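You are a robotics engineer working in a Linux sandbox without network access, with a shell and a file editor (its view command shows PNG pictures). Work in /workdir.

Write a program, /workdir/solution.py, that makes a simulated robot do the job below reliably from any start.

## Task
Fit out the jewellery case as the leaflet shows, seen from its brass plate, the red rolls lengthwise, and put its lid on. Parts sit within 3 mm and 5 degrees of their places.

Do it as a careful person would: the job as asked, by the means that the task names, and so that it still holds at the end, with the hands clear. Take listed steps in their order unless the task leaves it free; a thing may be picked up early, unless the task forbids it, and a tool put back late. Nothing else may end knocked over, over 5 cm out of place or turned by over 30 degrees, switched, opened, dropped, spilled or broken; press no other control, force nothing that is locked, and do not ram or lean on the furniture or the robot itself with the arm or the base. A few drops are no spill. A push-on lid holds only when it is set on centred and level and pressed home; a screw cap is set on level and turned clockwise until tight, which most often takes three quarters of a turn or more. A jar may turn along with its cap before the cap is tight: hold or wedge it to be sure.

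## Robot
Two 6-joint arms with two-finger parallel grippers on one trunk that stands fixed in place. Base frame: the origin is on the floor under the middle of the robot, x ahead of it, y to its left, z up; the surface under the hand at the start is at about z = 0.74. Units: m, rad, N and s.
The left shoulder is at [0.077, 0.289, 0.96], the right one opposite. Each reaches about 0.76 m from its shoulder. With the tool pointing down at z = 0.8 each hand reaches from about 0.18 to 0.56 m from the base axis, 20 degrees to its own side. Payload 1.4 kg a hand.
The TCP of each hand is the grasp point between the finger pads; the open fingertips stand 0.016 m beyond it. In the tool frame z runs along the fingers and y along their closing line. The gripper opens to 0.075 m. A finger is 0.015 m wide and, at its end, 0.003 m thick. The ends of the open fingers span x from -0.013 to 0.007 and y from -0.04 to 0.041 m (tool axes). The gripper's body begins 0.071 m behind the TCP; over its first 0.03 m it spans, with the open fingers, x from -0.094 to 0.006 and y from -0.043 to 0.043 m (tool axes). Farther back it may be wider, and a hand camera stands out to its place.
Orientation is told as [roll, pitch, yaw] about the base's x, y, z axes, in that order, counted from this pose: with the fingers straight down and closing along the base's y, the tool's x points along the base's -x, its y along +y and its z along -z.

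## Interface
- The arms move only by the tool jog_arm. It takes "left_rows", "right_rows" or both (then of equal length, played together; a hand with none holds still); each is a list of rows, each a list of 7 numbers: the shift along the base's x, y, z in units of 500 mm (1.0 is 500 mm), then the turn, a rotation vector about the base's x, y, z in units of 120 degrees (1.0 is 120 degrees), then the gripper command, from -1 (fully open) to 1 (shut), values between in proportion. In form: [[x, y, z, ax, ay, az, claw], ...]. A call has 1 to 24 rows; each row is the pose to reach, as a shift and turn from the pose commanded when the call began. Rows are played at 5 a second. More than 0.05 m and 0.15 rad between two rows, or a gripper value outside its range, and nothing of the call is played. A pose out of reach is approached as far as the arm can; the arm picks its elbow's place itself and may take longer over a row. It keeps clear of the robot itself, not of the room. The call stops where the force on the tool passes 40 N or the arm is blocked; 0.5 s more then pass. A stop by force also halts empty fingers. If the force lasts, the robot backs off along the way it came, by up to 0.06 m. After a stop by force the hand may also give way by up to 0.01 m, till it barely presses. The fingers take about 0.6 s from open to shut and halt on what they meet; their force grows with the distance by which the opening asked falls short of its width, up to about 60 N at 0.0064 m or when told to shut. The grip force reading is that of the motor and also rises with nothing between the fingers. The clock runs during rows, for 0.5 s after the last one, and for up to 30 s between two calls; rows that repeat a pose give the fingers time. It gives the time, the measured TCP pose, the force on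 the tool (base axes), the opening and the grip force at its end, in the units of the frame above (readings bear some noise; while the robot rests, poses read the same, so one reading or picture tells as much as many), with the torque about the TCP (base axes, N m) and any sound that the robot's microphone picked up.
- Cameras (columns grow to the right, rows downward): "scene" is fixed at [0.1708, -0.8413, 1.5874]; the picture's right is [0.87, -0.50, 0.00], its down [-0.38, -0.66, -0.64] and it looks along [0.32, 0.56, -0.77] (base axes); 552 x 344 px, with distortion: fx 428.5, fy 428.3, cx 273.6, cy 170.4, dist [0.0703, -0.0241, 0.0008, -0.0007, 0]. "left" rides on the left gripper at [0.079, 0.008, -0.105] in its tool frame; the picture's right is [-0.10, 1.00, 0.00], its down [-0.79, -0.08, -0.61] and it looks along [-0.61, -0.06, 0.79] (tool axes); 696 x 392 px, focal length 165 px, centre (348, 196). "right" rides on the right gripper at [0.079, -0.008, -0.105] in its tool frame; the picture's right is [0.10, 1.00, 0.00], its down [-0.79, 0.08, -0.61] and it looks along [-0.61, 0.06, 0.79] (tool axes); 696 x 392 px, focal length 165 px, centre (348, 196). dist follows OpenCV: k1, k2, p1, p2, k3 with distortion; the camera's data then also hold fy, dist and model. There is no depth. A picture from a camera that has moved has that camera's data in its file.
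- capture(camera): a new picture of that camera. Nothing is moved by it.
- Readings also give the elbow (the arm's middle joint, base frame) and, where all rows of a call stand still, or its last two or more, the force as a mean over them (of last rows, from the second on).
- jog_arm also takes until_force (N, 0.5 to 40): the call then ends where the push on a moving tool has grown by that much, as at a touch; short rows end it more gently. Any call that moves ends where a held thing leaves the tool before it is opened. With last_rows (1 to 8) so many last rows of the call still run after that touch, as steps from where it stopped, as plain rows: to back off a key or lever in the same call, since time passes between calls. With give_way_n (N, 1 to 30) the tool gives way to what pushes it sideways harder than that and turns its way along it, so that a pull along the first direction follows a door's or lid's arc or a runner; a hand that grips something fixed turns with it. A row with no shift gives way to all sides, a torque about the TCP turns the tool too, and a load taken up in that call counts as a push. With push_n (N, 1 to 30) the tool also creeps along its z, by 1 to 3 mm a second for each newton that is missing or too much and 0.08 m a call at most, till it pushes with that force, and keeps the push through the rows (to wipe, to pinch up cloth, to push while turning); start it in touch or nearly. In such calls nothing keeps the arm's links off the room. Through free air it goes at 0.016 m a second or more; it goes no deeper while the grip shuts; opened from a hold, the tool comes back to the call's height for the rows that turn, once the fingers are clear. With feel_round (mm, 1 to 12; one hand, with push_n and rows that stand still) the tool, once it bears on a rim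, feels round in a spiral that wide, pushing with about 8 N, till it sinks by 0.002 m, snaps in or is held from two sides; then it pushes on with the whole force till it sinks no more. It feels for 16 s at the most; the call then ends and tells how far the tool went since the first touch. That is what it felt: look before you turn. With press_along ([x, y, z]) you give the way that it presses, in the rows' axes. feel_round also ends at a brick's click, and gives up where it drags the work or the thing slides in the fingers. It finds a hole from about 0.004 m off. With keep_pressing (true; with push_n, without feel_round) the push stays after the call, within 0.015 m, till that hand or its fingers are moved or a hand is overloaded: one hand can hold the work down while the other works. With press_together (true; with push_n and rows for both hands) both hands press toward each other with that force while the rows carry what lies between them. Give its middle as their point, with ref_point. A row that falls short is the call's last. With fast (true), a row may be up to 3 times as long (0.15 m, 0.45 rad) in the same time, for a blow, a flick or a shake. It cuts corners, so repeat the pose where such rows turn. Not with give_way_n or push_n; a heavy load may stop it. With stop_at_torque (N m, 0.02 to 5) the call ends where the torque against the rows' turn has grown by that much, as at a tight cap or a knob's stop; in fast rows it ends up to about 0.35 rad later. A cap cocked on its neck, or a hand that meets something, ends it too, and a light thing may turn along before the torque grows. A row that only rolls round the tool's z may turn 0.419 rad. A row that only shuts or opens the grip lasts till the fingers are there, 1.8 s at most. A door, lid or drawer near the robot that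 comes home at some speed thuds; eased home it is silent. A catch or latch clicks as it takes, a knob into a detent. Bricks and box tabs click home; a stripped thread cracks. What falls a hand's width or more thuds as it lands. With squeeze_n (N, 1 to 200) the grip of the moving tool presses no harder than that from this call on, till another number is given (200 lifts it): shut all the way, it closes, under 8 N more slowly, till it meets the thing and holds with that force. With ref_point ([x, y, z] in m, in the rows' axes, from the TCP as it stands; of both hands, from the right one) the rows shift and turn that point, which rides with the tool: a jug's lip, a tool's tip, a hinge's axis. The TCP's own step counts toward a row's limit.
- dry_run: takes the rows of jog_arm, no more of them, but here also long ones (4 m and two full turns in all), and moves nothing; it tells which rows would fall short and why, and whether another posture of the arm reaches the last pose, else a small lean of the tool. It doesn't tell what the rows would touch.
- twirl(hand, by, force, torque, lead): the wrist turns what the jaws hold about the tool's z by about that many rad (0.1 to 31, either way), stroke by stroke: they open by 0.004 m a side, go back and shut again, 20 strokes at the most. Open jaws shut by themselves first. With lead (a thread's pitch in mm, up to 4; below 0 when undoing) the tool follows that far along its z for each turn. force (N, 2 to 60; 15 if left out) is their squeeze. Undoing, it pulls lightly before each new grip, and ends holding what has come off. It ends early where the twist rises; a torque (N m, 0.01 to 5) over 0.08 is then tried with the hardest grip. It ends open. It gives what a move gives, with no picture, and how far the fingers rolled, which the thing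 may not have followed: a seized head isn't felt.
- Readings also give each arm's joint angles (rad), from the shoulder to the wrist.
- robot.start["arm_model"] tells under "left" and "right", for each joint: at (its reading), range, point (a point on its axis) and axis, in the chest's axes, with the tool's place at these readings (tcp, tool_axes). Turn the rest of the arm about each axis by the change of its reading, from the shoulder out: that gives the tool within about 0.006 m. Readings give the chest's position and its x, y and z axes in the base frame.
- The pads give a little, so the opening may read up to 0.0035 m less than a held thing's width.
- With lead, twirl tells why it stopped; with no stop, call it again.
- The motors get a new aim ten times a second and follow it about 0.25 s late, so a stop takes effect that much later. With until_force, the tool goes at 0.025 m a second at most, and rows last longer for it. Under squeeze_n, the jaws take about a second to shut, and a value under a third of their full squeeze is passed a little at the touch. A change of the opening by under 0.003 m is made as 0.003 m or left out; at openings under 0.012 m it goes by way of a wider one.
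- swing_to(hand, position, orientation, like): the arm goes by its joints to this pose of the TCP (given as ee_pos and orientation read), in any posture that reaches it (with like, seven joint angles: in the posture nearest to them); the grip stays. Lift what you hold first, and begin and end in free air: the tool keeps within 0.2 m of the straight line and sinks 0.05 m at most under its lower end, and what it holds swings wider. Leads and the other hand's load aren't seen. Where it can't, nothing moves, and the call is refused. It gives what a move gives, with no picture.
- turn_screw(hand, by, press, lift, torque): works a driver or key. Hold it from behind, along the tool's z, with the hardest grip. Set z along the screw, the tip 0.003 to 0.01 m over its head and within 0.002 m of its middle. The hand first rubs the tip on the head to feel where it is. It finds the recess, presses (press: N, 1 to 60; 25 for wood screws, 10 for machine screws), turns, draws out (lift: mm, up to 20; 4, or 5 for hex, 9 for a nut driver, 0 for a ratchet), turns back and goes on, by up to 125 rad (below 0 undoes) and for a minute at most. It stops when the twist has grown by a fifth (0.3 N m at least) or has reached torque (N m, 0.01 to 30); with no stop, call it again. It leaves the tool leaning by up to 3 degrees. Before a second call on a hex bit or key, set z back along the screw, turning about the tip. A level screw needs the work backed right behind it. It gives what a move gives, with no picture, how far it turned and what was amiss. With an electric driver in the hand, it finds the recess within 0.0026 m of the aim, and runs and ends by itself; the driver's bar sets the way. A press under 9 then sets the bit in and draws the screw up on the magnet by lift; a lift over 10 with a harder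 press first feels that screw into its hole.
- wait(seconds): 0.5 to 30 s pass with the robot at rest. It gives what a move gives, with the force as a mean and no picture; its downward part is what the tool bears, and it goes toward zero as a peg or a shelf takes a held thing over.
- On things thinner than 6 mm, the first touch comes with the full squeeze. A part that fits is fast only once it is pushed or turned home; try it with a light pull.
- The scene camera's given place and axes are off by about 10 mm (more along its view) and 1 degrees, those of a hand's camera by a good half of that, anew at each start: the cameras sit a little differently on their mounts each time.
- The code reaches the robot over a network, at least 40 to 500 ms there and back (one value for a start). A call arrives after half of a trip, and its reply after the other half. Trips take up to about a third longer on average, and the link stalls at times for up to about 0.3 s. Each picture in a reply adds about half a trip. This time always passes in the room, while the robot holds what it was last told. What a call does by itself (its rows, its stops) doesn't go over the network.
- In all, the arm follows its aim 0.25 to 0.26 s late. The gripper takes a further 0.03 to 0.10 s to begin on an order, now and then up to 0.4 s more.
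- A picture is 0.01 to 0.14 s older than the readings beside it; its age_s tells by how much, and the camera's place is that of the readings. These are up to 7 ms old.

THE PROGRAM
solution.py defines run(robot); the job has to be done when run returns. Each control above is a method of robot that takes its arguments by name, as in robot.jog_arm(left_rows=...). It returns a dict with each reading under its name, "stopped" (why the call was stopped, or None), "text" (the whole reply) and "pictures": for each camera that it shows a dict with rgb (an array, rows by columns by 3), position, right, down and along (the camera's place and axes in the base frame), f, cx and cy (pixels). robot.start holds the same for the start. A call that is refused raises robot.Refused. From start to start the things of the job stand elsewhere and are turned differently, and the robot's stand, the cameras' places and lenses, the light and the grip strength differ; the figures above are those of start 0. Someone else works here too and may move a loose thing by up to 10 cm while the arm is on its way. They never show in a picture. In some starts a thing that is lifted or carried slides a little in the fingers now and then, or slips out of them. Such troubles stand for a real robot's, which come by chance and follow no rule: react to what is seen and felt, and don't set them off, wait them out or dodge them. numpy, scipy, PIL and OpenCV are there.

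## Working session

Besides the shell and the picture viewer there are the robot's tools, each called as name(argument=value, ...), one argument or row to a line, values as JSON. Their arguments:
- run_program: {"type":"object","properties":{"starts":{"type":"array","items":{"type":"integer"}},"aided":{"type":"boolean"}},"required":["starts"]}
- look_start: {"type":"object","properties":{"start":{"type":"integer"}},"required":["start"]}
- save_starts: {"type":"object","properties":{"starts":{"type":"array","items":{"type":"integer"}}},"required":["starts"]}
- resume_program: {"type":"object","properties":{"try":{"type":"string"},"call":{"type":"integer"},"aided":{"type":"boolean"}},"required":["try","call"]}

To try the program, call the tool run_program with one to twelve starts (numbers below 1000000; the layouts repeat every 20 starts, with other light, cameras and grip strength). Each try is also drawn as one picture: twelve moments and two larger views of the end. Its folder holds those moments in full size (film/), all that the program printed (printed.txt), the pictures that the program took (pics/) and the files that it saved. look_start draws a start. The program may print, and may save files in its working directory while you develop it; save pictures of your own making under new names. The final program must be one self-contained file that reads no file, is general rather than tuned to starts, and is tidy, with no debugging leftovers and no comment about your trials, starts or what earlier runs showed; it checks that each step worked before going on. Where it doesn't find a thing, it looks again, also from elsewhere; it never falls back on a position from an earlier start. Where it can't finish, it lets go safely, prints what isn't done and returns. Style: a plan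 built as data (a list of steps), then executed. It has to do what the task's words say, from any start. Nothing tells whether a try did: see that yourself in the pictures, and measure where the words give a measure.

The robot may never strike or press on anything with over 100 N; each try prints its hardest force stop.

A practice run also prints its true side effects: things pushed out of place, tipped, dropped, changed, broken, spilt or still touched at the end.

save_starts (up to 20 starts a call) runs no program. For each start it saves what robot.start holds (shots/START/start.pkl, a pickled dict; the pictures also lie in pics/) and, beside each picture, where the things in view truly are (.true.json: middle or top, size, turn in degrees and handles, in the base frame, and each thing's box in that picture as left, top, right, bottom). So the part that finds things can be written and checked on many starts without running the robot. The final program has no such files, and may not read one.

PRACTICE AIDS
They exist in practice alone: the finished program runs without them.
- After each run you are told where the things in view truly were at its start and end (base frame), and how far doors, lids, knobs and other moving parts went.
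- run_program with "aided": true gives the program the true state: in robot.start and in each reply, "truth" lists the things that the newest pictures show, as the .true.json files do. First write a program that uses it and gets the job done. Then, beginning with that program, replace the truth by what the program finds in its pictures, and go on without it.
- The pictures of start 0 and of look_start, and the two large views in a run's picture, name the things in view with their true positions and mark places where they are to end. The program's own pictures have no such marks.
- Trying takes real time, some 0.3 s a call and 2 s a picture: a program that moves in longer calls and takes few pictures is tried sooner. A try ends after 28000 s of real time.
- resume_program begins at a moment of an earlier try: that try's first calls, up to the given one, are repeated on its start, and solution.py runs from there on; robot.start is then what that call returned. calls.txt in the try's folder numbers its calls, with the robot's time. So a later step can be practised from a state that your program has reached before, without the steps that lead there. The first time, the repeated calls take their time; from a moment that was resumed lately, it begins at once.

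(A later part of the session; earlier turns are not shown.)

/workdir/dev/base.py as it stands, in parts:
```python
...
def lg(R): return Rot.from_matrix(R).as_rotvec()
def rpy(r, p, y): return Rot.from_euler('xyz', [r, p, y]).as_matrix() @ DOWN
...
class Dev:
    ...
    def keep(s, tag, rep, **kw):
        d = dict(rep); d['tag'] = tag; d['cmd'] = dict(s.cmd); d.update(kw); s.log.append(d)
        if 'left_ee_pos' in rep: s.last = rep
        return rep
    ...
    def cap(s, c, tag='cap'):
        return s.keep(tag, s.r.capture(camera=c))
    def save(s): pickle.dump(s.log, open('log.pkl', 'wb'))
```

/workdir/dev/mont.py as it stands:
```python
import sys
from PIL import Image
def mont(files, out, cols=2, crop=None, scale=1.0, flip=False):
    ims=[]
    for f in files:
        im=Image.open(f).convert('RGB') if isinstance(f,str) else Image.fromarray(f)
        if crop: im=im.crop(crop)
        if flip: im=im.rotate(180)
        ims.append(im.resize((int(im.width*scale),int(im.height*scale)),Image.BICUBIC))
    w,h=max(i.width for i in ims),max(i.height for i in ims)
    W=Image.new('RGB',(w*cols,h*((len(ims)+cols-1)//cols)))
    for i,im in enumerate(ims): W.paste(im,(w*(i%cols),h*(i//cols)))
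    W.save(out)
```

View /workdir/v/a.png

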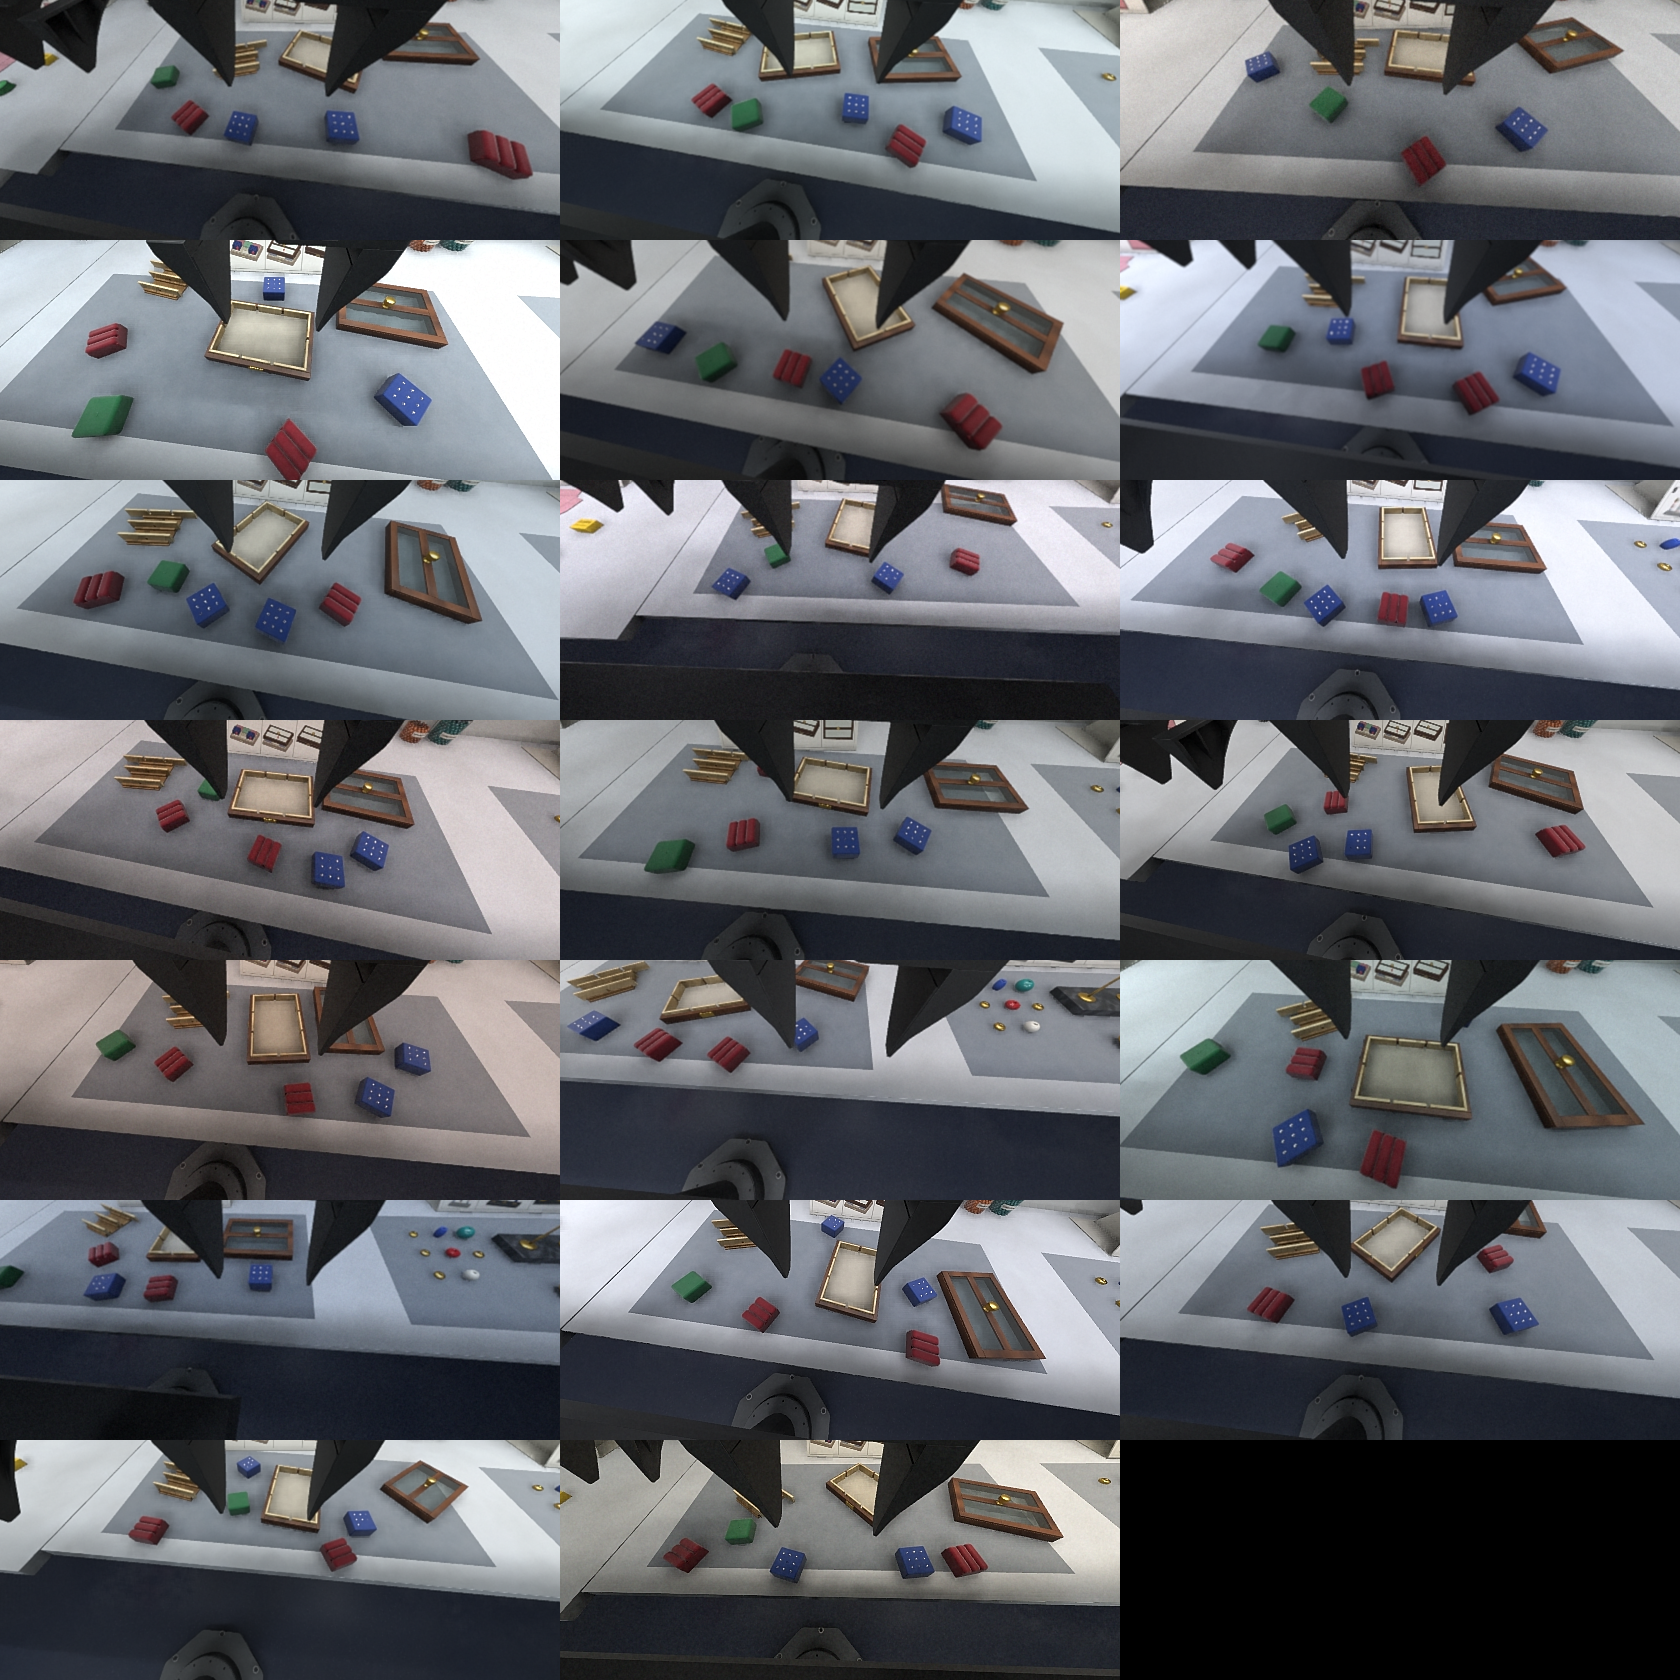

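View /workdir/v/b.png

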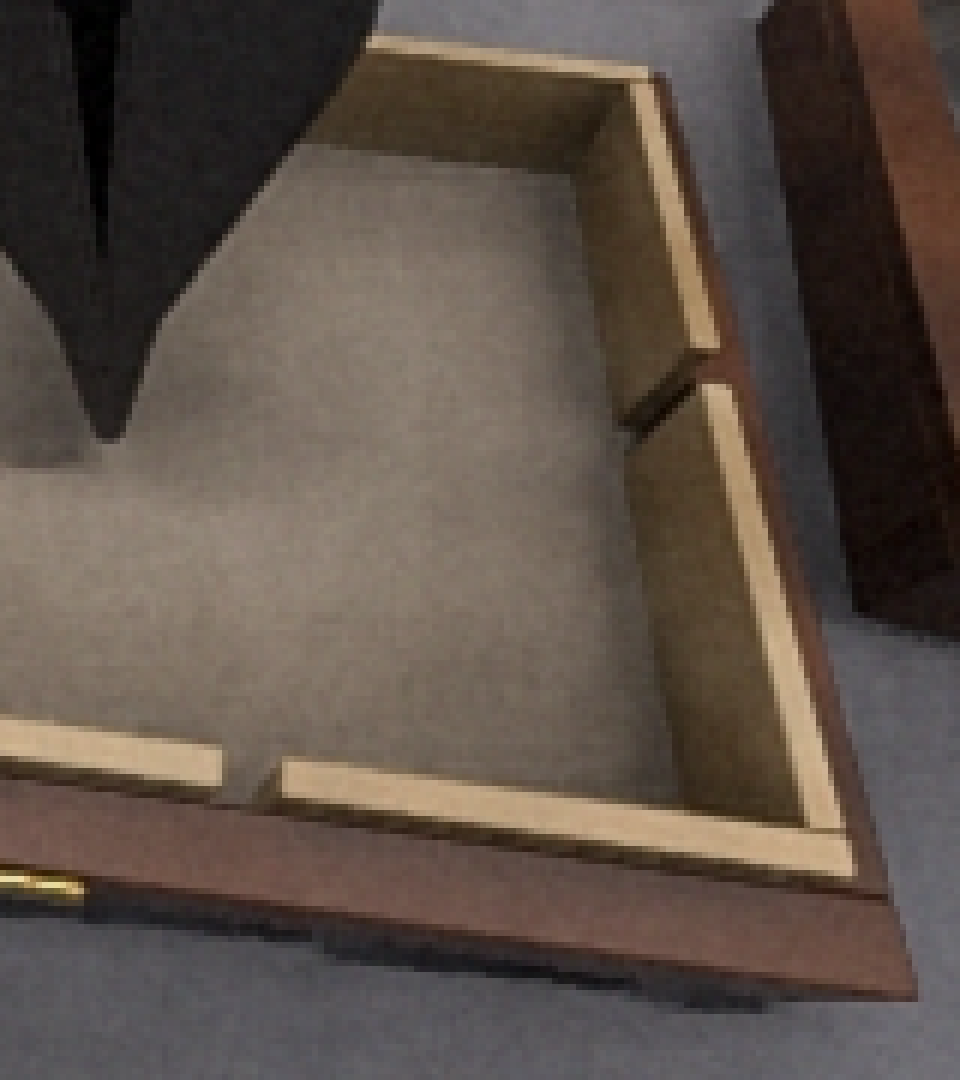

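```bash
cd /workdir; mkdir -p src; cat > src/a_geom.py <<'EOF'
import itertools
import math
from dataclasses import dataclass, field

import cv2
import numpy as np
from scipy import ndimage
from scipy.optimize import least_squares
from scipy.spatial.transform import Rotation

MM = 0.001
DEG = math.pi / 180
TABLE_Z = 0.74
UP = np.array([0.0, 0.0, 1.0])
TOOL_DOWN = np.diag([-1.0, 1.0, -1.0])


# ---------------------------------------------------------------- geometry

def rot(vector):
    return cv2.Rodrigues(np.asarray(vector, float))[0]


def rotvec(matrix):
    return Rotation.from_matrix(matrix).as_rotvec()


def frame(position=(0, 0, 0), matrix=None):
    pose = np.eye(4)
    pose[:3, 3] = position
    if matrix is not None:
        pose[:3, :3] = matrix
    return pose


def upright(x, y, z, yaw=0.0):
    return frame((x, y, z), rot((0, 0, yaw)))


def inverse(pose):
    return frame(-pose[:3, :3].T @ pose[:3, 3], pose[:3, :3].T)


def apply(pose, points):
    return np.asarray(points, float) @ pose[:3, :3].T + pose[:3, 3]


def nudge(twist):
    """The pose of a shift and a rotation vector, six numbers in all."""
    return frame(twist[:3], rot(twist[3:]))


def twist_of(pose):
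    return np.concatenate([pose[:3, 3], rotvec(pose[:3, :3])])


def shifted(pose, shift):
    return frame(pose[:3, 3] + shift, pose[:3, :3])


def raised(pose, height):
    return shifted(pose, UP * height)


def yaw_of(pose):
    return math.atan2(pose[1, 0], pose[0, 0])


def tilt_of(pose):
    return math.acos(np.clip(pose[2, 2], -1, 1))


def unit(vectors):
    return vectors / np.maximum(np.linalg.norm(vectors, axis=-1, keepdims=True), 1e-12)


def wrap(angle, period=2 * math.pi):
    return (angle + period / 2) % period - period / 2


class Kinematics:
    """Forward and closed-form inverse kinematics of one arm, from the robot's own arm model."""

    JOINTS = [0, 1, 3, 4, 5, 6]
    HOME = np.array([0, 0, 1, 1, 1, 0]) * math.pi / 2    # arm ahead, tool straight down

    def __init__(self, model, chest):
        self.zero = np.array(model["at"])[self.JOINTS]
        self.limits = np.array(model["range"])[self.JOINTS]
        self.points = np.array(model["point"])[self.JOINTS] + chest
        self.axes = unit(np.array(model["axis"])[self.JOINTS])
        self.tool = frame(np.array(model["tcp"]) + chest, rot(rotvec(np.array(model["tool_axes"]).T)))
        self.tool, self.axes, self.points = self.chain(self.HOME)
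        self.zero = self.HOME
        self.base = self.points[0]
        wrist = np.array([*self.points[5, :2], self.points[4, 2]])
        self.wrist_in_tool = apply(inverse(self.tool), wrist)
        self.links = [(b - a)[[0, 2]] for a, b in zip(self.points[1:4], [*self.points[2:4], wrist])]

    def chain(self, q):
        """The tool's pose, and each joint's axis and a point on it."""
        matrix, shift, axes, points = np.eye(3), np.zeros(3), [], []
        for axis, point, angle in zip(self.axes, self.points, q - self.zero):
            axes.append(matrix @ axis)
            points.append(matrix @ point + shift)
            matrix = matrix @ rot(axis * angle)
            shift = points[-1] - matrix @ point
        return frame(shift, matrix) @ self.tool, np.array(axes), np.array(points)

    def forward(self, q):
        return self.chain(q)[0]

    def jacobian(self, q):
        pose, axes, points = self.chain(q)
        return np.vstack([np.cross(axes, pose[:3, 3] - points).T, axes.T])

    def solve(self, pose):
        """Joint angles with the elbow up, or None where the pose is too far away."""
        wrist = apply(pose, self.wrist_in_tool) - self.base
        bearing = math.atan2(wrist[1], wrist[0])
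        local = rot((0, 0, -bearing)) @ pose[:3, :3] @ self.tool[:3, :3].T
        pitch = math.atan2(local[0, 2], local[2, 2])
        side = -math.asin(np.clip(local[1, 2], -1, 1))
        roll = math.atan2(local[1, 0], local[1, 1])
        upper, fore, hand = (math.hypot(*link) for link in self.links)
        shoulder = self.points[1] - self.base
        out = math.hypot(wrist[0], wrist[1]) - shoulder[0] + hand * math.sin(pitch)
        high = wrist[2] - shoulder[2] + hand * math.cos(pitch)
        cosine = (out ** 2 + high ** 2 - upper ** 2 - fore ** 2) / (2 * upper * fore)
        if abs(cosine) >= 1:
            return None
        bend = math.acos(cosine)
        lean = math.atan2(out, high) - math.atan2(fore * math.sin(bend), upper + fore * cosine)
        q2 = lean - math.atan2(*self.links[0])
        q3 = lean + bend - math.atan2(*self.links[1]) - q2
        return self.HOME + [bearing * np.sign(self.axes[0, 2]), q2, q3, pitch - q2 - q3,
                            side * np.sign(self.axes[4, 0]), roll * np.sign(self.axes[5, 2])]

    def margin(self, q):
        """How far, in rad, the joints are from their limits and the elbow from straight."""
        if q is None:
            return -1.0
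        bend = q[2] - self.HOME[2] + math.atan2(*self.links[1]) - math.atan2(*self.links[0])
        return min((q - self.limits[:, 0]).min(), (self.limits[:, 1] - q).min(), 0.6 * (bend - 0.35))
EOF
cat > dev/collect.py <<'EOF'

def view_pose(K, target, dist, heading, lean, ray=0.2):
    best=None
    for extra in np.arange(0,1.0,0.05):
        b=math.atan2(target[1]-K.base[1],target[0]-K.base[0])
        R=rot(np.array([math.sin(b),-math.cos(b),0])*extra)@rpy(lean[0],lean[1],b+heading)
        d=R@np.array([-math.sin(ray),0,math.cos(ray)])
        p=np.array(target)-d*dist-R@np.array([0.079,0,-0.105])
        p[2]=max(p[2],0.83)
        T=frame(p,R)
        if K.margin(K.solve(T))>0.08: return T
def go(D,K,h,T,tag):
    if T is None: print('none',tag); return
    q0=K.solve(frame(*D.cmd[h])); q1=K.solve(T)
    if K.margin(q1)<0: print('unreach',tag,q1); return
    n=max(2,math.ceil(max(abs(q1-q0).max()/0.09, np.linalg.norm(rotvec(T[:3,:3]@D.cmd[h][1].T))/0.09,np.linalg.norm(T[:3,3]-D.cmd[h][0])/0.035)))
    Ts=[raised(K.forward(q0+(q1-q0)*i/n),(0.04 if n>6 and T[2,3]<0.9 else 0)*math.sin(math.pi*i/n)) for i in range(1,n+1)]+[T]*2
    while Ts:
        part,Ts=Ts[:24],Ts[24:]; p0,R0=D.cmd[h]
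        rows=[[*map(float,(t[:3,3]-p0)/0.5),*map(float,lg(t[:3,:3]@R0.T)/math.radians(120)),D.g[h]] for t in part]
        rep=D.r.jog_arm(**{h+'_rows':rows}); D.cmd[h]=(part[-1][:3,3],part[-1][:3,:3]); D.keep('move',rep)
        if rep['stopped']: print(tag,rep['stopped'])
    if tag: D.cap(h,tag)
def run(robot):
    D=Dev(robot); K={h:Kinematics(robot.start['arm_model'][h],np.array([0,0,0.96])) for h in ('left','right')}
    def truth(name):
        out={}
        for d in D.log:
            for t in d.get('truth',[]):
                if name in t['name']: out[tuple(t['centre'])]=t
        return list(out.values())
    try:
        h='left'; go(D,K[h],h,frame((0.28,0.42,0.97),rpy(0,0,0)),None)
        h='right';k=K[h]
        for p,pi,y in (((0.38,-0.14,0.98),0,0),((0.52,-0.14,1.0),-0.3,0),((0.52,-0.5,1.0),-0.3,0),((0.38,-0.5,0.98),0,0)):
            go(D,k,h,frame(p,rpy(0,pi,y)),'survey')
        c=truth('walnut')[-1]['centre']
        for dist,hd,lean in ((0.24,0,(0,0)),(0.22,-1.2,(0,0)),(0.22,-0.6,(0.3,-0.3)),(0.24,0,(0,-0.6)),(0.22,0.6,(-0.3,-0.3)),(0.22,1.2,(0,0)),(0.19,0,(0,0))):
            go(D,k,h,view_pose(k,c,dist,hd,lean),'case')
        c=truth('lid')[-1]['centre']
        go(D,k,h,view_pose(k,c,0.24,0,(0,0)),'lid')
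        for t in sorted(truth(' pad')+truth('cushion'),key=lambda t:t['centre'][1]):
            if t['centre'][1]<0: go(D,k,h,view_pose(k,t['centre'],0.18,0,(0,0),0.35),'pad')
        D.g[h]=1.0
        go(D,k,h,frame((0.3,-0.45,0.95),rpy(0,0,0)),'shut')
        h='left';k=K[h]
        for p,pi,y in (((0.38,0.15,0.98),0,0),((0.52,0.15,1.0),-0.3,0)):
            go(D,k,h,frame(p,rpy(0,pi,y)),'survey')
        c=truth('walnut')[-1]['centre']
        for dist,hd,lean in ((0.28,0,(0,0)),(0.26,-1.0,(0,0)),(0.26,1.0,(0,0))):
            go(D,k,h,view_pose(k,c,dist,hd,lean),'case')
        c=np.mean([t['centre'] for t in truth('t divider')[-2:]+truth('g divider')[-1:]],0)
        for dist,hd,lean in ((0.22,0,(0,0)),(0.2,-1.0,(0,0)),(0.18,-1.2,(0,-0.3))):
            go(D,k,h,view_pose(k,c,dist,hd,lean),'rack')
        for t in sorted(truth(' pad')+truth('cushion'),key=lambda t:t['centre'][1]):
            if t['centre'][1]>=0: go(D,k,h,view_pose(k,t['centre'],0.18,0,(0,-0.5),0.35),'pad')
        D.g[h]=1.0
        go(D,k,h,frame((0.3,0.4,0.95),rpy(0,0,0)),'shut')
        D.cap('scene','scene')
    finally:
        D.save()
EOF
cat src/a_geom.py dev/base.py dev/collect.py > solution.py; python3 -c "
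from solution import *
d=pickle.load(open('shots/3/start.pkl','rb'))
rng=np.random.default_rng(0)
for h in ('left','right'):
  K=Kinematics(d['arm_model'][h],np.array([0,0,0.96]))
  for i in range(4):
    q=np.array([0,0.6,1.3,0.7,1.57,0])+rng.uniform(-.6,.6,6); t=time.time(); s=K.solve(K.forward(q)); print(((s-q)*1e3).round(2),time.time()-t)
"
```

```text
[-0.03 -0.06 -0.02  0.08 -0.1   0.12] 0.00020003318786621094
[-0.01  0.12 -0.27  0.13  0.03 -0.01] 0.0001392364501953125
[-0.03 -0.02 -0.12  0.12 -0.11  0.04] 0.0001163482666015625
[-0.02  0.04 -0.19  0.15 -0.1   0.09] 0.00011157989501953125
[-0.07  0.25 -0.24 -0.02  0.03 -0.07] 0.00011777877807617188
[-0.06  0.41 -0.86  0.45 -0.04 -0.05] 0.00015497207641601562
[-0.07  0.18 -0.37  0.19  0.   -0.07] 0.00012087821960449219
[-0.06  0.32 -0.56  0.25 -0.01 -0.05] 0.00011086463928222656
```

run_program(
  starts=[0,2,3,4,7,12,13,14,15,17,18,19],
  aided=true,
)

```text
start 0: the program ran to its end; ended at 73 s after 51 calls; force stops 0; side effects: none; picture: runs/005_start0/film.png
truly, at the start (base frame, m): walnut jewellery case middle [0.523, -0.246, 0.755], turned 67.0 degrees; long divider middle [0.543, -0.001, 0.757], turned -75.0 degrees; short divider middle [0.466, -0.022, 0.757], turned -75.0 degrees; short divider middle [0.505, -0.012, 0.757], turned -75.0 degrees; red ring pad middle [0.332, 0.049, 0.757], turned 151.0 degrees; red ring pad middle [0.314, -0.506, 0.757], turned -25.0 degrees; green brooch cushion middle [0.431, 0.165, 0.757], turned 15.0 degrees; blue stud pad middle [0.335, -0.262, 0.757], turned -90.0 degrees; blue stud pad middle [0.318, -0.071, 0.757], turned -97.0 degrees; glazed case lid middle [0.59, -0.501, 0.764], turned -92.0 degrees; divider rack middle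 [0.505, -0.012, 0.746], turned -75.0 degrees
truly, at the end (base frame, m): walnut jewellery case middle [0.523, -0.246, 0.755], turned 67.0 degrees; long divider middle [0.543, -0.001, 0.757], turned -75.0 degrees; short divider middle [0.466, -0.022, 0.757], turned -75.0 degrees; short divider middle [0.505, -0.012, 0.757], turned -75.0 degrees; red ring pad middle [0.332, 0.049, 0.757], turned 151.0 degrees; red ring pad middle [0.314, -0.506, 0.757], turned -25.0 degrees; green brooch cushion middle [0.431, 0.165, 0.757], turned 15.0 degrees; blue stud pad middle [0.335, -0.262, 0.757], turned -90.0 degrees; blue stud pad middle [0.318, -0.071, 0.757], turned -97.0 degrees; glazed case lid middle [0.59, -0.501, 0.764], turned -92.0 degrees; green reel middle [0.37, 0.65, 0.75], turned -80.0 degrees; yellow carton middle [0.48, 0.63, 0.751], turned -95.0 degrees; pink postal box right front ear middle [0.303, 0.782, 0.741], turned to -0.0 degrees (shut 90.0, open 0.0); pink postal box right side middle [0.393, 0.782, 0.741], turned to 0.0 degrees (shut 90.0, open 0.0)
truly, parts that move: pink postal box right front ear turns from 90 (shut) to 0 (open) degrees: -0 at the start, -0 to -0 on the way, -0 at the end; pink postal box right side turns from 90 (shut) to 0 (open) degrees: 0 at the start, 0 to 0 on the way, 0 at the end
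unreach survey None
unreach survey None
unreach survey None

start 2: the program ran to its end; ended at 79 s after 51 calls; force stops 0; side effects: none; picture: runs/005_start2/film.png
truly, at the start (base frame, m): walnut jewellery case middle [0.527, -0.156, 0.755], turned 84.0 degrees; long divider middle [0.558, 0.059, 0.757], turned -89.0 degrees; short divider middle [0.478, 0.058, 0.757], turned -89.0 degrees; short divider middle [0.518, 0.058, 0.757], turned -89.0 degrees; red ring pad middle [0.639, 0.178, 0.757], turned -148.0 degrees; red ring pad middle [0.298, -0.124, 0.757], turned -146.0 degrees; green brooch cushion middle [0.386, 0.052, 0.757], turned -121.0 degrees; blue stud pad middle [0.354, -0.301, 0.757], turned 127.0 degrees; blue stud pad middle [0.472, 0.233, 0.757], turned 127.0 degrees; glazed case lid middle [0.583, -0.509, 0.764], turned 107.0 degrees; divider rack middle [0.518, 0.058, 0.746], turned -89.0 degrees; leaflet middle [0.734, -0.099, 0.873], turned -86.0 degrees
truly, at the end (base frame, m): walnut jewellery case middle [0.527, -0.156, 0.755], turned 84.0 degrees; long divider middle [0.558, 0.059, 0.757], turned -89.0 degrees; short divider middle [0.478, 0.058, 0.757], turned -89.0 degrees; short divider middle [0.518, 0.058, 0.757], turned -89.0 degrees; red ring pad middle [0.639, 0.178, 0.757], turned -148.0 degrees; red ring pad middle [0.298, -0.124, 0.757], turned -146.0 degrees; green brooch cushion middle [0.386, 0.052, 0.757], turned -121.0 degrees; blue stud pad middle [0.354, -0.301, 0.757], turned 127.0 degrees; blue stud pad middle [0.472, 0.233, 0.757], turned 127.0 degrees; glazed case lid middle [0.583, -0.509, 0.764], turned 107.0 degrees; green reel middle [0.37, 0.7, 0.75], turned -80.0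 degrees; yellow carton middle [0.48, 0.68, 0.751], turned -95.0 degrees
unreach survey None
unreach survey None
unreach survey None

start 3: the program ran to its end; ended at 78 s after 51 calls; force stops 0; side effects: none; picture: runs/005_start3/film.png
truly, at the start (base frame, m): walnut jewellery case middle [0.431, -0.143, 0.755], turned -96.0 degrees; long divider middle [0.612, 0.123, 0.757], turned -101.0 degrees; short divider middle [0.533, 0.137, 0.757], turned -101.0 degrees; short divider middle [0.573, 0.13, 0.757], turned -101.0 degrees; red ring pad middle [0.39, 0.177, 0.757], turned 120.0 degrees; red ring pad middle [0.257, -0.204, 0.757], turned -128.0 degrees; green brooch cushion middle [0.269, 0.09, 0.757], turned 100.0 degrees; blue stud pad middle [0.337, -0.379, 0.757], turned -45.0 degrees; blue stud pad middle [0.557, -0.154, 0.757], turned 93.0 degrees; glazed case lid middle [0.518, -0.405, 0.764], turned 82.0 degrees; leaflet middle [0.726, -0.221, 0.873], turned -89.0 degrees; green reel middle [0.32, 0.75, 0.75], turned -80.0 degrees; yellow carton middle [0.43, 0.73, 0.751], turned -95.0 degrees; divider rack middle [0.573, 0.13, 0.746], turned -101.0 degrees
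truly, at the end (base frame, m): walnut jewellery case middle [0.431, -0.143, 0.755], turned -96.0 degrees; long divider middle [0.612, 0.123, 0.757], turned -101.0 degrees; short divider middle [0.533, 0.137, 0.757], turned -101.0 degrees; short divider middle [0.573, 0.13, 0.757], turned -101.0 degrees; red ring pad middle [0.39, 0.177, 0.757], turned 120.0 degrees; red ring pad middle [0.257, -0.204, 0.757], turned -128.0 degrees; green brooch cushion middle [0.269, 0.09, 0.757], turned 100.0 degrees; blue stud pad middle [0.337, -0.379, 0.757], turned -45.0 degrees; blue stud pad middle [0.557, -0.154, 0.757], turned 93.0 degrees; glazed case lid middle [0.518, -0.405, 0.764], turned 82.0 degrees; leaflet middle [0.726, -0.221, 0.873], turned -89.0 degrees; green reel middle [0.32, 0.75, 0.75], turned -80.0 degrees; yellow carton middle [0.43, 0.73, 0.751], turned -95.0 degrees; divider rack middle [0.573, 0.13, 0.746], turned -101.0 degrees
unreach survey None
unreach survey None
unreach survey None

start 4: the program ran to its end; ended at 74 s after 51 calls; force stops 0; side effects: none; picture: runs/005_start4/film.png
truly, at the start (base frame, m): walnut jewellery case middle [0.467, -0.193, 0.755], turned 29.0 degrees; long divider middle [0.618, 0.103, 0.757], turned -105.0 degrees; short divider middle [0.541, 0.125, 0.757], turned -105.0 degrees; short divider middle [0.579, 0.114, 0.757], turned -105.0 degrees; red ring pad middle [0.297, -0.074, 0.757], turned 172.0 degrees; red ring pad middle [0.264, -0.362, 0.757], turned 131.0 degrees; green brooch cushion middle [0.286, 0.07, 0.757], turned -43.0 degrees; blue stud pad middle [0.289, -0.162, 0.757], turned 144.0 degrees; blue stud pad middle [0.315, 0.21, 0.757], turned -94.0 degrees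; glazed case lid middle [0.469, -0.472, 0.764], turned 50.0 degrees; divider rack middle [0.579, 0.114, 0.746], turned -105.0 degrees; leaflet middle [0.73, -0.225, 0.873], turned -88.0 degrees
truly, at the end (base frame, m): walnut jewellery case middle [0.467, -0.193, 0.755], turned 29.0 degrees; long divider middle [0.618, 0.103, 0.757], turned -105.0 degrees; short divider middle [0.541, 0.125, 0.757], turned -105.0 degrees; short divider middle [0.579, 0.114, 0.757], turned -105.0 degrees; red ring pad middle [0.297, -0.074, 0.757], turned 172.0 degrees; red ring pad middle [0.264, -0.362, 0.757], turned 131.0 degrees; green brooch cushion middle [0.286, 0.07, 0.757], turned -43.0 degrees; blue stud pad middle [0.289, -0.162, 0.757], turned 144.0 degrees; blue stud pad middle [0.315, 0.21, 0.757], turned -94.0 degrees; glazed case lid middle [0.469, -0.472, 0.764], turned 50.0 degrees; green reel middle [0.32, 0.7, 0.75], turned -80.0 degrees; yellow carton middle [0.43, 0.68, 0.751], turned -95.0 degrees
unreach survey None
unreach survey None
unreach survey None

start 7: the program ran to its end; ended at 92 s after 51 calls; force stops 0; side effects: none; picture: runs/005_start7/film.png
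truly, at the start (base frame, m): walnut jewellery case middle [0.515, -0.164, 0.755], turned -14.0 degrees; long divider middle [0.564, 0.104, 0.757], turned -72.0 degrees; short divider middle [0.488, 0.079, 0.757], turned -72.0 degrees; short divider middle [0.526, 0.092, 0.757], turned -72.0 degrees; red ring pad middle [0.68, 0.111, 0.757], turned 113.0 degrees; red ring pad middle [0.395, -0.431, 0.757], turned 63.0 degrees; green brooch cushion middle [0.397, 0.047, 0.757], turned 122.0 degrees; blue stud pad middle [0.342, -0.225, 0.757], turned 141.0 degrees; blue stud pad middle [0.315, 0.133, 0.757], turned 159.0 degrees; glazed case lid middle [0.632, -0.572, 0.764], turned 74.0 degrees; divider rack middle [0.526, 0.092, 0.746], turned -72.0 degrees
truly, at the end (base frame, m): walnut jewellery case middle [0.515, -0.164, 0.755], turned -14.0 degrees; long divider middle [0.564, 0.104, 0.757], turned -72.0 degrees; short divider middle [0.488, 0.079, 0.757], turned -72.0 degrees; short divider middle [0.526, 0.092, 0.757], turned -72.0 degrees; red ring pad middle [0.68, 0.111, 0.757], turned 113.0 degrees; red ring pad middle [0.395, -0.431, 0.757], turned 63.0 degrees; green brooch cushion middle [0.397, 0.047, 0.757], turned 122.0 degrees; blue stud pad middle [0.342, -0.225, 0.757], turned 141.0 degrees; blue stud pad middle [0.294, 0.06, 0.757], turned 159.0 degrees; glazed case lid middle [0.632, -0.572, 0.764], turned 74.0 degrees; green reel middle [0.37, 0.65, 0.75], turned -80.0 degrees; yellow carton middle [0.48, 0.63, 0.751], turned -95.0 degrees; divider rack middle [0.526, 0.092, 0.746], turned -72.0 degrees; pink postal box right front ear middle [0.303, 0.782, 0.741], turned to -0.0 degrees (shut 90.0, open 0.0); pink postal box right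 side middle [0.393, 0.782, 0.741], turned to 0.0 degrees (shut 90.0, open 0.0)
truly, parts that move: pink postal box right front ear turns from 90 (shut) to 0 (open) degrees: -0 at the start, -0 to -0 on the way, -0 at the end; pink postal box right side turns from 90 (shut) to 0 (open) degrees: 0 at the start, 0 to 0 on the way, 0 at the end
unreach survey None
unreach survey None
unreach survey None

start 12: the program ran to its end; ended at 92 s after 51 calls; force stops 0; side effects: none; picture: runs/005_start12/film.png
truly, at the start (base frame, m): walnut jewellery case middle [0.496, -0.229, 0.755], turned -174.0 degrees; long divider middle [0.569, -0.001, 0.757], turned -80.0 degrees; short divider middle [0.491, -0.015, 0.757], turned -80.0 degrees; short divider middle [0.53, -0.008, 0.757], turned -80.0 degrees; red ring pad middle [0.375, -0.014, 0.757], turned 144.0 degrees; red ring pad middle [0.325, -0.283, 0.757], turned 99.0 degrees; green brooch cushion middle [0.408, 0.136, 0.757], turned 55.0 degrees; blue stud pad middle [0.426, -0.533, 0.757], turned -108.0 degrees; blue stud pad middle [0.339, -0.43, 0.757], turned 64.0 degrees; glazed case lid middle [0.534, -0.403, 0.764], turned -178.0 degrees; green reel middle [0.37, 0.6, 0.75], turned -80.0 degrees; yellow carton middle [0.48, 0.58, 0.751], turned -95.0 degrees; divider rack middle [0.53, -0.008, 0.746], turned -80.0 degrees; pink postal box right front ear middle [0.303, 0.732, 0.741], turned to -0.0 degrees (shut 90.0, open 0.0); pink postal box right side middle [0.393, 0.732, 0.741], turned to 0.0 degrees (shut 90.0, open 0.0); pink postal box right back ear middle [0.481, 0.732, 0.741], turned to 0.0 degrees (shut 90.0, open 0.0)
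truly, at the end (base frame, m): walnut jewellery case middle [0.496, -0.229, 0.755], turned -174.0 degrees; long divider middle [0.569, -0.001, 0.757], turned -80.0 degrees; short divider middle [0.491, -0.015, 0.757], turned -80.0 degrees; short divider middle [0.53, -0.008, 0.757], turned -80.0 degrees; red ring pad middle [0.375, -0.014, 0.757], turned 144.0 degrees; red ring pad middle [0.325, -0.283, 0.757], turned 99.0 degrees; green brooch cushion middle [0.408, 0.136, 0.757], turned 55.0 degrees; blue stud pad middle [0.426, -0.533, 0.757], turned -108.0 degrees; blue stud pad middle [0.339, -0.43, 0.757], turned 64.0 degrees; glazed case lid middle [0.534, -0.403, 0.764], turned -178.0 degrees; green reel middle [0.37, 0.6, 0.75], turned -80.0 degrees; yellow carton middle [0.48, 0.58, 0.751], turned -95.0 degrees; pink postal box right front ear middle [0.303, 0.732, 0.741], turned to -0.0 degrees (shut 90.0, open 0.0); pink postal box right side middle [0.393, 0.732, 0.741], turned to 0.0 degrees (shut 90.0, open 0.0); pink postal box right back ear middle [0.481, 0.732, 0.741], turned to 0.0 degrees (shut 90.0, open 0.0)
truly, parts that move: pink postal box right front ear turns from 90 (shut) to 0 (open) degrees: -0 at the start, -0 to -0 on the way, -0 at the end; pink postal box right side turns from 90 (shut) to 0 (open) degrees: 0 at the start, 0 to 0 on the way, 0 at the end; pink postal box right back ear turns from 90 (shut) to 0 (open) degrees: 0 at the start, 0 to 0 on the way, 0 at the end
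unreach survey None
unreach survey None
unreach survey None

start 13: the program ran to its end; ended at 93 s after 51 calls; force stops 0; side effects: none; picture: runs/005_start13/film.png
truly, at the start (base frame, m): walnut jewellery case middle [0.524, -0.09, 0.755], turned -74.0 degrees; long divider middle [0.594, 0.257, 0.757], turned -54.0 degrees; short divider middle [0.529, 0.21, 0.757], turned -54.0 degrees; short divider middle [0.561, 0.234, 0.757], turned -54.0 degrees; red ring pad middle [0.369, -0.053, 0.757], turned 156.0 degrees; red ring pad middle [0.356, -0.213, 0.757], turned -27.0 degrees; green brooch cushion middle [0.355, 0.252, 0.757], turned -122.0 degrees; blue stud pad middle [0.41, -0.353, 0.757], turned 45.0 degrees; blue stud pad middle [0.407, 0.127, 0.757], turned 160.0 degrees; glazed case lid middle [0.629, -0.401, 0.764], turned 70.0 degrees; divider rack middle [0.561, 0.234, 0.746], turned -54.0 degrees
truly, at the end (base frame, m): walnut jewellery case middle [0.524, -0.09, 0.755], turned -74.0 degrees; long divider middle [0.594, 0.257, 0.757], turned -54.0 degrees; short divider middle [0.529, 0.21, 0.757], turned -54.0 degrees; short divider middle [0.561, 0.234, 0.757], turned -54.0 degrees; red ring pad middle [0.369, -0.053, 0.757], turned 156.0 degrees; red ring pad middle [0.356, -0.213, 0.757], turned -27.0 degrees; green brooch cushion middle [0.355, 0.252, 0.757], turned -122.0 degrees; blue stud pad middle [0.41, -0.353, 0.757], turned 45.0 degrees; blue stud pad middle [0.407, 0.127, 0.757], turned 160.0 degrees; glazed case lid middle [0.629, -0.401, 0.764], turned 70.0 degrees; divider rack middle [0.561, 0.234, 0.746], turned -54.0 degrees
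unreach survey None
unreach survey None
unreach survey None

start 14: the program ran to its end; ended at 79 s after 51 calls; force stops 0; side effects: none; picture: runs/005_start14/film.png
truly, at the start (base frame, m): walnut jewellery case middle [0.393, -0.219, 0.755], turned 88.0 degrees; long divider middle [0.553, 0.018, 0.757], turned -63.0 degrees; short divider middle [0.482, -0.019, 0.757], turned -63.0 degrees; short divider middle [0.518, -0.001, 0.757], turned -63.0 degrees; red ring pad middle [0.394, -0.02, 0.757], turned -93.0 degrees; red ring pad middle [0.265, -0.183, 0.757], turned 167.0 degrees; green brooch cushion middle [0.392, 0.184, 0.757], turned 60.0 degrees; blue stud pad middle [0.546, -0.337, 0.757], turned -104.0 degrees; blue stud pad middle [0.279, -0.052, 0.757], turned 126.0 degrees; glazed case lid middle [0.424, -0.499, 0.764], turned -174.0 degrees; divider rack middle [0.518, -0.001, 0.746], turned -63.0 degrees; green reel middle [0.32, 0.65, 0.75], turned -80.0 degrees; yellow carton middle [0.43, 0.63, 0.751], turned -95.0 degrees; leaflet middle [0.714, -0.215, 0.873], turned -90.0 degrees; pink postal box right front ear middle [0.253, 0.782, 0.741], turned to -0.0 degrees (shut 90.0, open 0.0); pink postal box right side middle [0.343, 0.782, 0.741], turned to 0.0 degrees (shut 90.0, open 0.0)
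truly, at the end (base frame, m): walnut jewellery case middle [0.393, -0.219, 0.755], turned 88.0 degrees; long divider middle [0.553, 0.018, 0.757], turned -63.0 degrees; short divider middle [0.482, -0.019, 0.757], turned -63.0 degrees; short divider middle [0.518, -0.001, 0.757], turned -63.0 degrees; red ring pad middle [0.394, -0.02, 0.757], turned -93.0 degrees; red ring pad middle [0.265, -0.183, 0.757], turned 167.0 degrees; green brooch cushion middle [0.392, 0.184, 0.757], turned 60.0 degrees; blue stud pad middle [0.546, -0.337, 0.757], turned -104.0 degrees; blue stud pad middle [0.279, -0.052, 0.757], turned 126.0 degrees; glazed case lid middle [0.424, -0.499, 0.764], turned -174.0 degrees; green reel middle [0.32, 0.65, 0.75], turned -80.0 degrees; yellow carton middle [0.43, 0.63, 0.751], turned -95.0 degrees; pink postal box right side middle [0.343, 0.782, 0.741], turned to 0.0 degrees (shut 90.0, open 0.0); pink postal box right front ear middle [0.253, 0.782, 0.741], turned to -0.0 degrees (shut 90.0, open 0.0)
truly, parts that move: pink postal box right front ear turns from 90 (shut) to 0 (open) degrees: -0 at the start, -0 to -0 on the way, -0 at the end; pink postal box right side turns from 90 (shut) to 0 (open) degrees: 0 at the start, 0 to 0 on the way, 0 at the end
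unreach survey None
unreach survey None
unreach survey None

start 15: the program ran to its end; ended at 94 s after 51 calls; force stops 0; side effects: none; picture: runs/005_start15/film.png
truly, at the start (base frame, m): walnut jewellery case middle [0.526, -0.191, 0.755], turned 2.0 degrees; long divider middle [0.616, 0.076, 0.757], turned -112.0 degrees; short divider middle [0.542, 0.106, 0.757], turned -112.0 degrees; short divider middle [0.579, 0.091, 0.757], turned -112.0 degrees; red ring pad middle [0.435, 0.003, 0.757], turned 35.0 degrees; red ring pad middle [0.342, -0.206, 0.757], turned 100.0 degrees; green brooch cushion middle [0.348, 0.218, 0.757], turned -74.0 degrees; blue stud pad middle [0.382, -0.433, 0.757], turned -178.0 degrees; blue stud pad middle [0.338, -0.073, 0.757], turned 12.0 degrees; glazed case lid middle [0.516, -0.411, 0.764], turned -91.0 degrees; divider rack middle [0.579, 0.091, 0.746], turned -112.0 degrees
truly, at the end (base frame, m): walnut jewellery case middle [0.526, -0.191, 0.755], turned 2.0 degrees; long divider middle [0.616, 0.076, 0.757], turned -112.0 degrees; short divider middle [0.542, 0.106, 0.757], turned -112.0 degrees; short divider middle [0.579, 0.091, 0.757], turned -112.0 degrees; red ring pad middle [0.435, 0.003, 0.757], turned 35.0 degrees; red ring pad middle [0.342, -0.206, 0.757], turned 100.0 degrees; green brooch cushion middle [0.348, 0.218, 0.757], turned -74.0 degrees; blue stud pad middle [0.382, -0.433, 0.757], turned -178.0 degrees; blue stud pad middle [0.338, -0.073, 0.757], turned 12.0 degrees; glazed case lid middle [0.516, -0.411, 0.764], turned -91.0 degrees; green reel middle [0.37, 0.75, 0.75], turned -80.0 degrees; yellow carton middle [0.48, 0.73, 0.751], turned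 -95.0 degrees
unreach survey None
unreach survey None
unreach survey None

start 17: the program ran to its end; ended at 88 s after 51 calls; force stops 0; side effects: none; picture: runs/005_start17/film.png
truly, at the start (base frame, m): walnut jewellery case middle [0.522, -0.141, 0.755], turned -36.0 degrees; long divider middle [0.54, 0.124, 0.757], turned -72.0 degrees; short divider middle [0.464, 0.1, 0.757], turned -72.0 degrees; short divider middle [0.502, 0.112, 0.757], turned -72.0 degrees; red ring pad middle [0.325, 0.088, 0.757], turned -14.0 degrees; red ring pad middle [0.481, -0.374, 0.757], turned 114.0 degrees; green brooch cushion middle [0.674, 0.171, 0.757], turned 148.0 degrees; blue stud pad middle [0.345, -0.371, 0.757], turned -72.0 degrees; blue stud pad middle [0.317, -0.086, 0.757], turned -153.0 degrees; glazed case lid middle [0.679, -0.467, 0.764], turned -6.0 degrees; divider rack middle [0.502, 0.112, 0.746], turned -72.0 degrees
truly, at the end (base frame, m): walnut jewellery case middle [0.522, -0.141, 0.755], turned -36.0 degrees; long divider middle [0.54, 0.124, 0.757], turned -72.0 degrees; short divider middle [0.464, 0.1, 0.757], turned -72.0 degrees; short divider middle [0.502, 0.112, 0.757], turned -72.0 degrees; red ring pad middle [0.325, 0.088, 0.757], turned -14.0 degrees; red ring pad middle [0.481, -0.374, 0.757], turned 114.0 degrees; green brooch cushion middle [0.674, 0.171, 0.757], turned 148.0 degrees; blue stud pad middle [0.345, -0.371, 0.757], turned -72.0 degrees; blue stud pad middle [0.317, -0.086, 0.757], turned -153.0 degrees; glazed case lid middle [0.679, -0.467, 0.764], turned -6.0 degrees; green reel middle [0.37, 0.7, 0.75], turned -80.0 degrees; yellow carton middle [0.48, 0.68, 0.751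], turned -95.0 degrees; divider rack middle [0.502, 0.112, 0.746], turned -72.0 degrees
unreach survey None
unreach survey None
unreach survey None

start 18: the program ran to its end; ended at 70 s after 51 calls; force stops 0; side effects: none; picture: runs/005_start18/film.png
truly, at the start (base frame, m): walnut jewellery case middle [0.546, -0.268, 0.755], turned 173.0 degrees; long divider middle [0.603, 0.035, 0.757], turned -101.0 degrees; short divider middle [0.524, 0.051, 0.757], turned -101.0 degrees; short divider middle [0.563, 0.043, 0.757], turned -101.0 degrees; red ring pad middle [0.404, 0.056, 0.757], turned -95.0 degrees; red ring pad middle [0.387, -0.359, 0.757], turned -66.0 degrees; green brooch cushion middle [0.498, -0.127, 0.757], turned 106.0 degrees; blue stud pad middle [0.468, -0.421, 0.757], turned 97.0 degrees; blue stud pad middle [0.637, -0.129, 0.757], turned -42.0 degrees; glazed case lid middle [0.608, -0.639, 0.764], turned 128.0 degrees; divider rack middle [0.563, 0.043, 0.746], turned -101.0 degrees
truly, at the end (base frame, m): walnut jewellery case middle [0.546, -0.268, 0.755], turned 173.0 degrees; long divider middle [0.603, 0.035, 0.757], turned -101.0 degrees; short divider middle [0.524, 0.051, 0.757], turned -101.0 degrees; short divider middle [0.563, 0.043, 0.757], turned -101.0 degrees; red ring pad middle [0.404, 0.056, 0.757], turned -95.0 degrees; red ring pad middle [0.387, -0.359, 0.757], turned -66.0 degrees; green brooch cushion middle [0.498, -0.127, 0.757], turned 106.0 degrees; blue stud pad middle [0.468, -0.421, 0.757], turned 97.0 degrees; blue stud pad middle [0.637, -0.129, 0.757], turned -42.0 degrees; glazed case lid middle [0.608, -0.639, 0.764], turned 128.0 degrees; green reel middle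 [0.47, 0.6, 0.75], turned -80.0 degrees; yellow carton middle [0.58, 0.58, 0.751], turned -95.0 degrees; pink postal box right front ear middle [0.403, 0.732, 0.741], turned to -0.0 degrees (shut 90.0, open 0.0); pink postal box right side middle [0.493, 0.732, 0.741], turned to 0.0 degrees (shut 90.0, open 0.0)
truly, parts that move: pink postal box right front ear turns from 90 (shut) to 0 (open) degrees: -0 at the start, -0 to -0 on the way, -0 at the end; pink postal box right side turns from 90 (shut) to 0 (open) degrees: 0 at the start, 0 to 0 on the way, 0 at the end
unreach survey None
unreach survey None
unreach survey None

start 19: the program ran to its end; ended at 70 s after 51 calls; force stops 0; side effects: none; picture: runs/005_start19/film.png
truly, at the start (base frame, m): walnut jewellery case middle [0.503, -0.167, 0.755], turned -138.0 degrees; long divider middle [0.524, 0.105, 0.757], turned -127.0 degrees; short divider middle [0.459, 0.153, 0.757], turned -127.0 degrees; short divider middle [0.491, 0.129, 0.757], turned -127.0 degrees; red ring pad middle [0.317, 0.238, 0.757], turned 66.0 degrees; red ring pad middle [0.313, -0.338, 0.757], turned -169.0 degrees; green brooch cushion middle [0.374, 0.139, 0.757], turned -83.0 degrees; blue stud pad middle [0.307, -0.236, 0.757], turned -174.0 degrees; blue stud pad middle [0.298, 0.013, 0.757], turned -15.0 degrees; glazed case lid middle [0.456, -0.487, 0.764], turned 74.0 degrees; divider rack middle [0.491, 0.129, 0.746], turned -127.0 degrees
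truly, at the end (base frame, m): walnut jewellery case middle [0.503, -0.167, 0.755], turned -138.0 degrees; long divider middle [0.524, 0.105, 0.757], turned -127.0 degrees; short divider middle [0.459, 0.153, 0.757], turned -127.0 degrees; short divider middle [0.491, 0.129, 0.757], turned -127.0 degrees; red ring pad middle [0.317, 0.238, 0.757], turned 66.0 degrees; red ring pad middle [0.313, -0.338, 0.757], turned -169.0 degrees; green brooch cushion middle [0.374, 0.139, 0.757], turned -83.0 degrees; blue stud pad middle [0.307, -0.236, 0.757], turned -174.0 degrees; blue stud pad middle [0.298, 0.013, 0.757], turned -15.0 degrees; glazed case lid middle [0.456, -0.487, 0.764], turned 74.0 degrees; divider rack middle [0.491, 0.129, 0.746], turned -127.0 degrees; green reel middle [0.37, 0.75, 0.75], turned -80.0 degrees; yellow carton middle [0.48, 0.73, 0.751], turned -95.0 degrees
unreach survey None
unreach survey None
unreach survey None
```

```bash
cd /workdir; cat > dev/data.py <<'EOF'
import sys,pickle,glob
sys.path.insert(0,'/workdir/dev')
import numpy as np
np.set_printoptions(suppress=True,linewidth=200,precision=4)
from mont import mont
def load(run):
    L=pickle.load(open(f'/workdir/runs/{run}/log.pkl','rb')); out=[]; last=L[0]; truth={}
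    for d in L:
        if 'left_ee_pos' in d: last=d
        for c,p in d.get('pictures',{}).items():
            out.append(dict(cam=c,pic=p,read=last,tag=d['tag'],truth=d.get('truth'),cmd=d['cmd']))
    return L[0],out
S5=[0,2,3,4,7,12,13,14,15,17,18,19]
EOF
python3 -c "
import sys; sys.path.insert(0,'dev')
from data import *
import cv2
ims=[]
for s in (3,15):
  st,P=load(f'005_start{s}')
  for h in ('left','right'):
    A=np.array([p['pic']['rgb'] for p in P if p['cam']==h and p['tag']!='shut']).astype(float)
    m=A.mean(0); ims.append((255*(m/255)**0.55).astype(np.uint8))
mont(ims,'v/a.png',2,(240,140,460,300),3.6)
from PIL import Image
a=Image.open('shots/5/pics/000_scene.png').crop((250,0,470,180)).resize((880,720),Image.BICUBIC).point(lambda v:255*(v/255)**0.55)
b=Image.open('shots/17/pics/000_scene.png').crop((70,30,290,210)).resize((880,720),Image.BICUBIC).point(lambda v:255*(v/255)**0.55)
mont([np.array(a),np.array(b)],'v/b.png')
"
```

```text
(no output)
```

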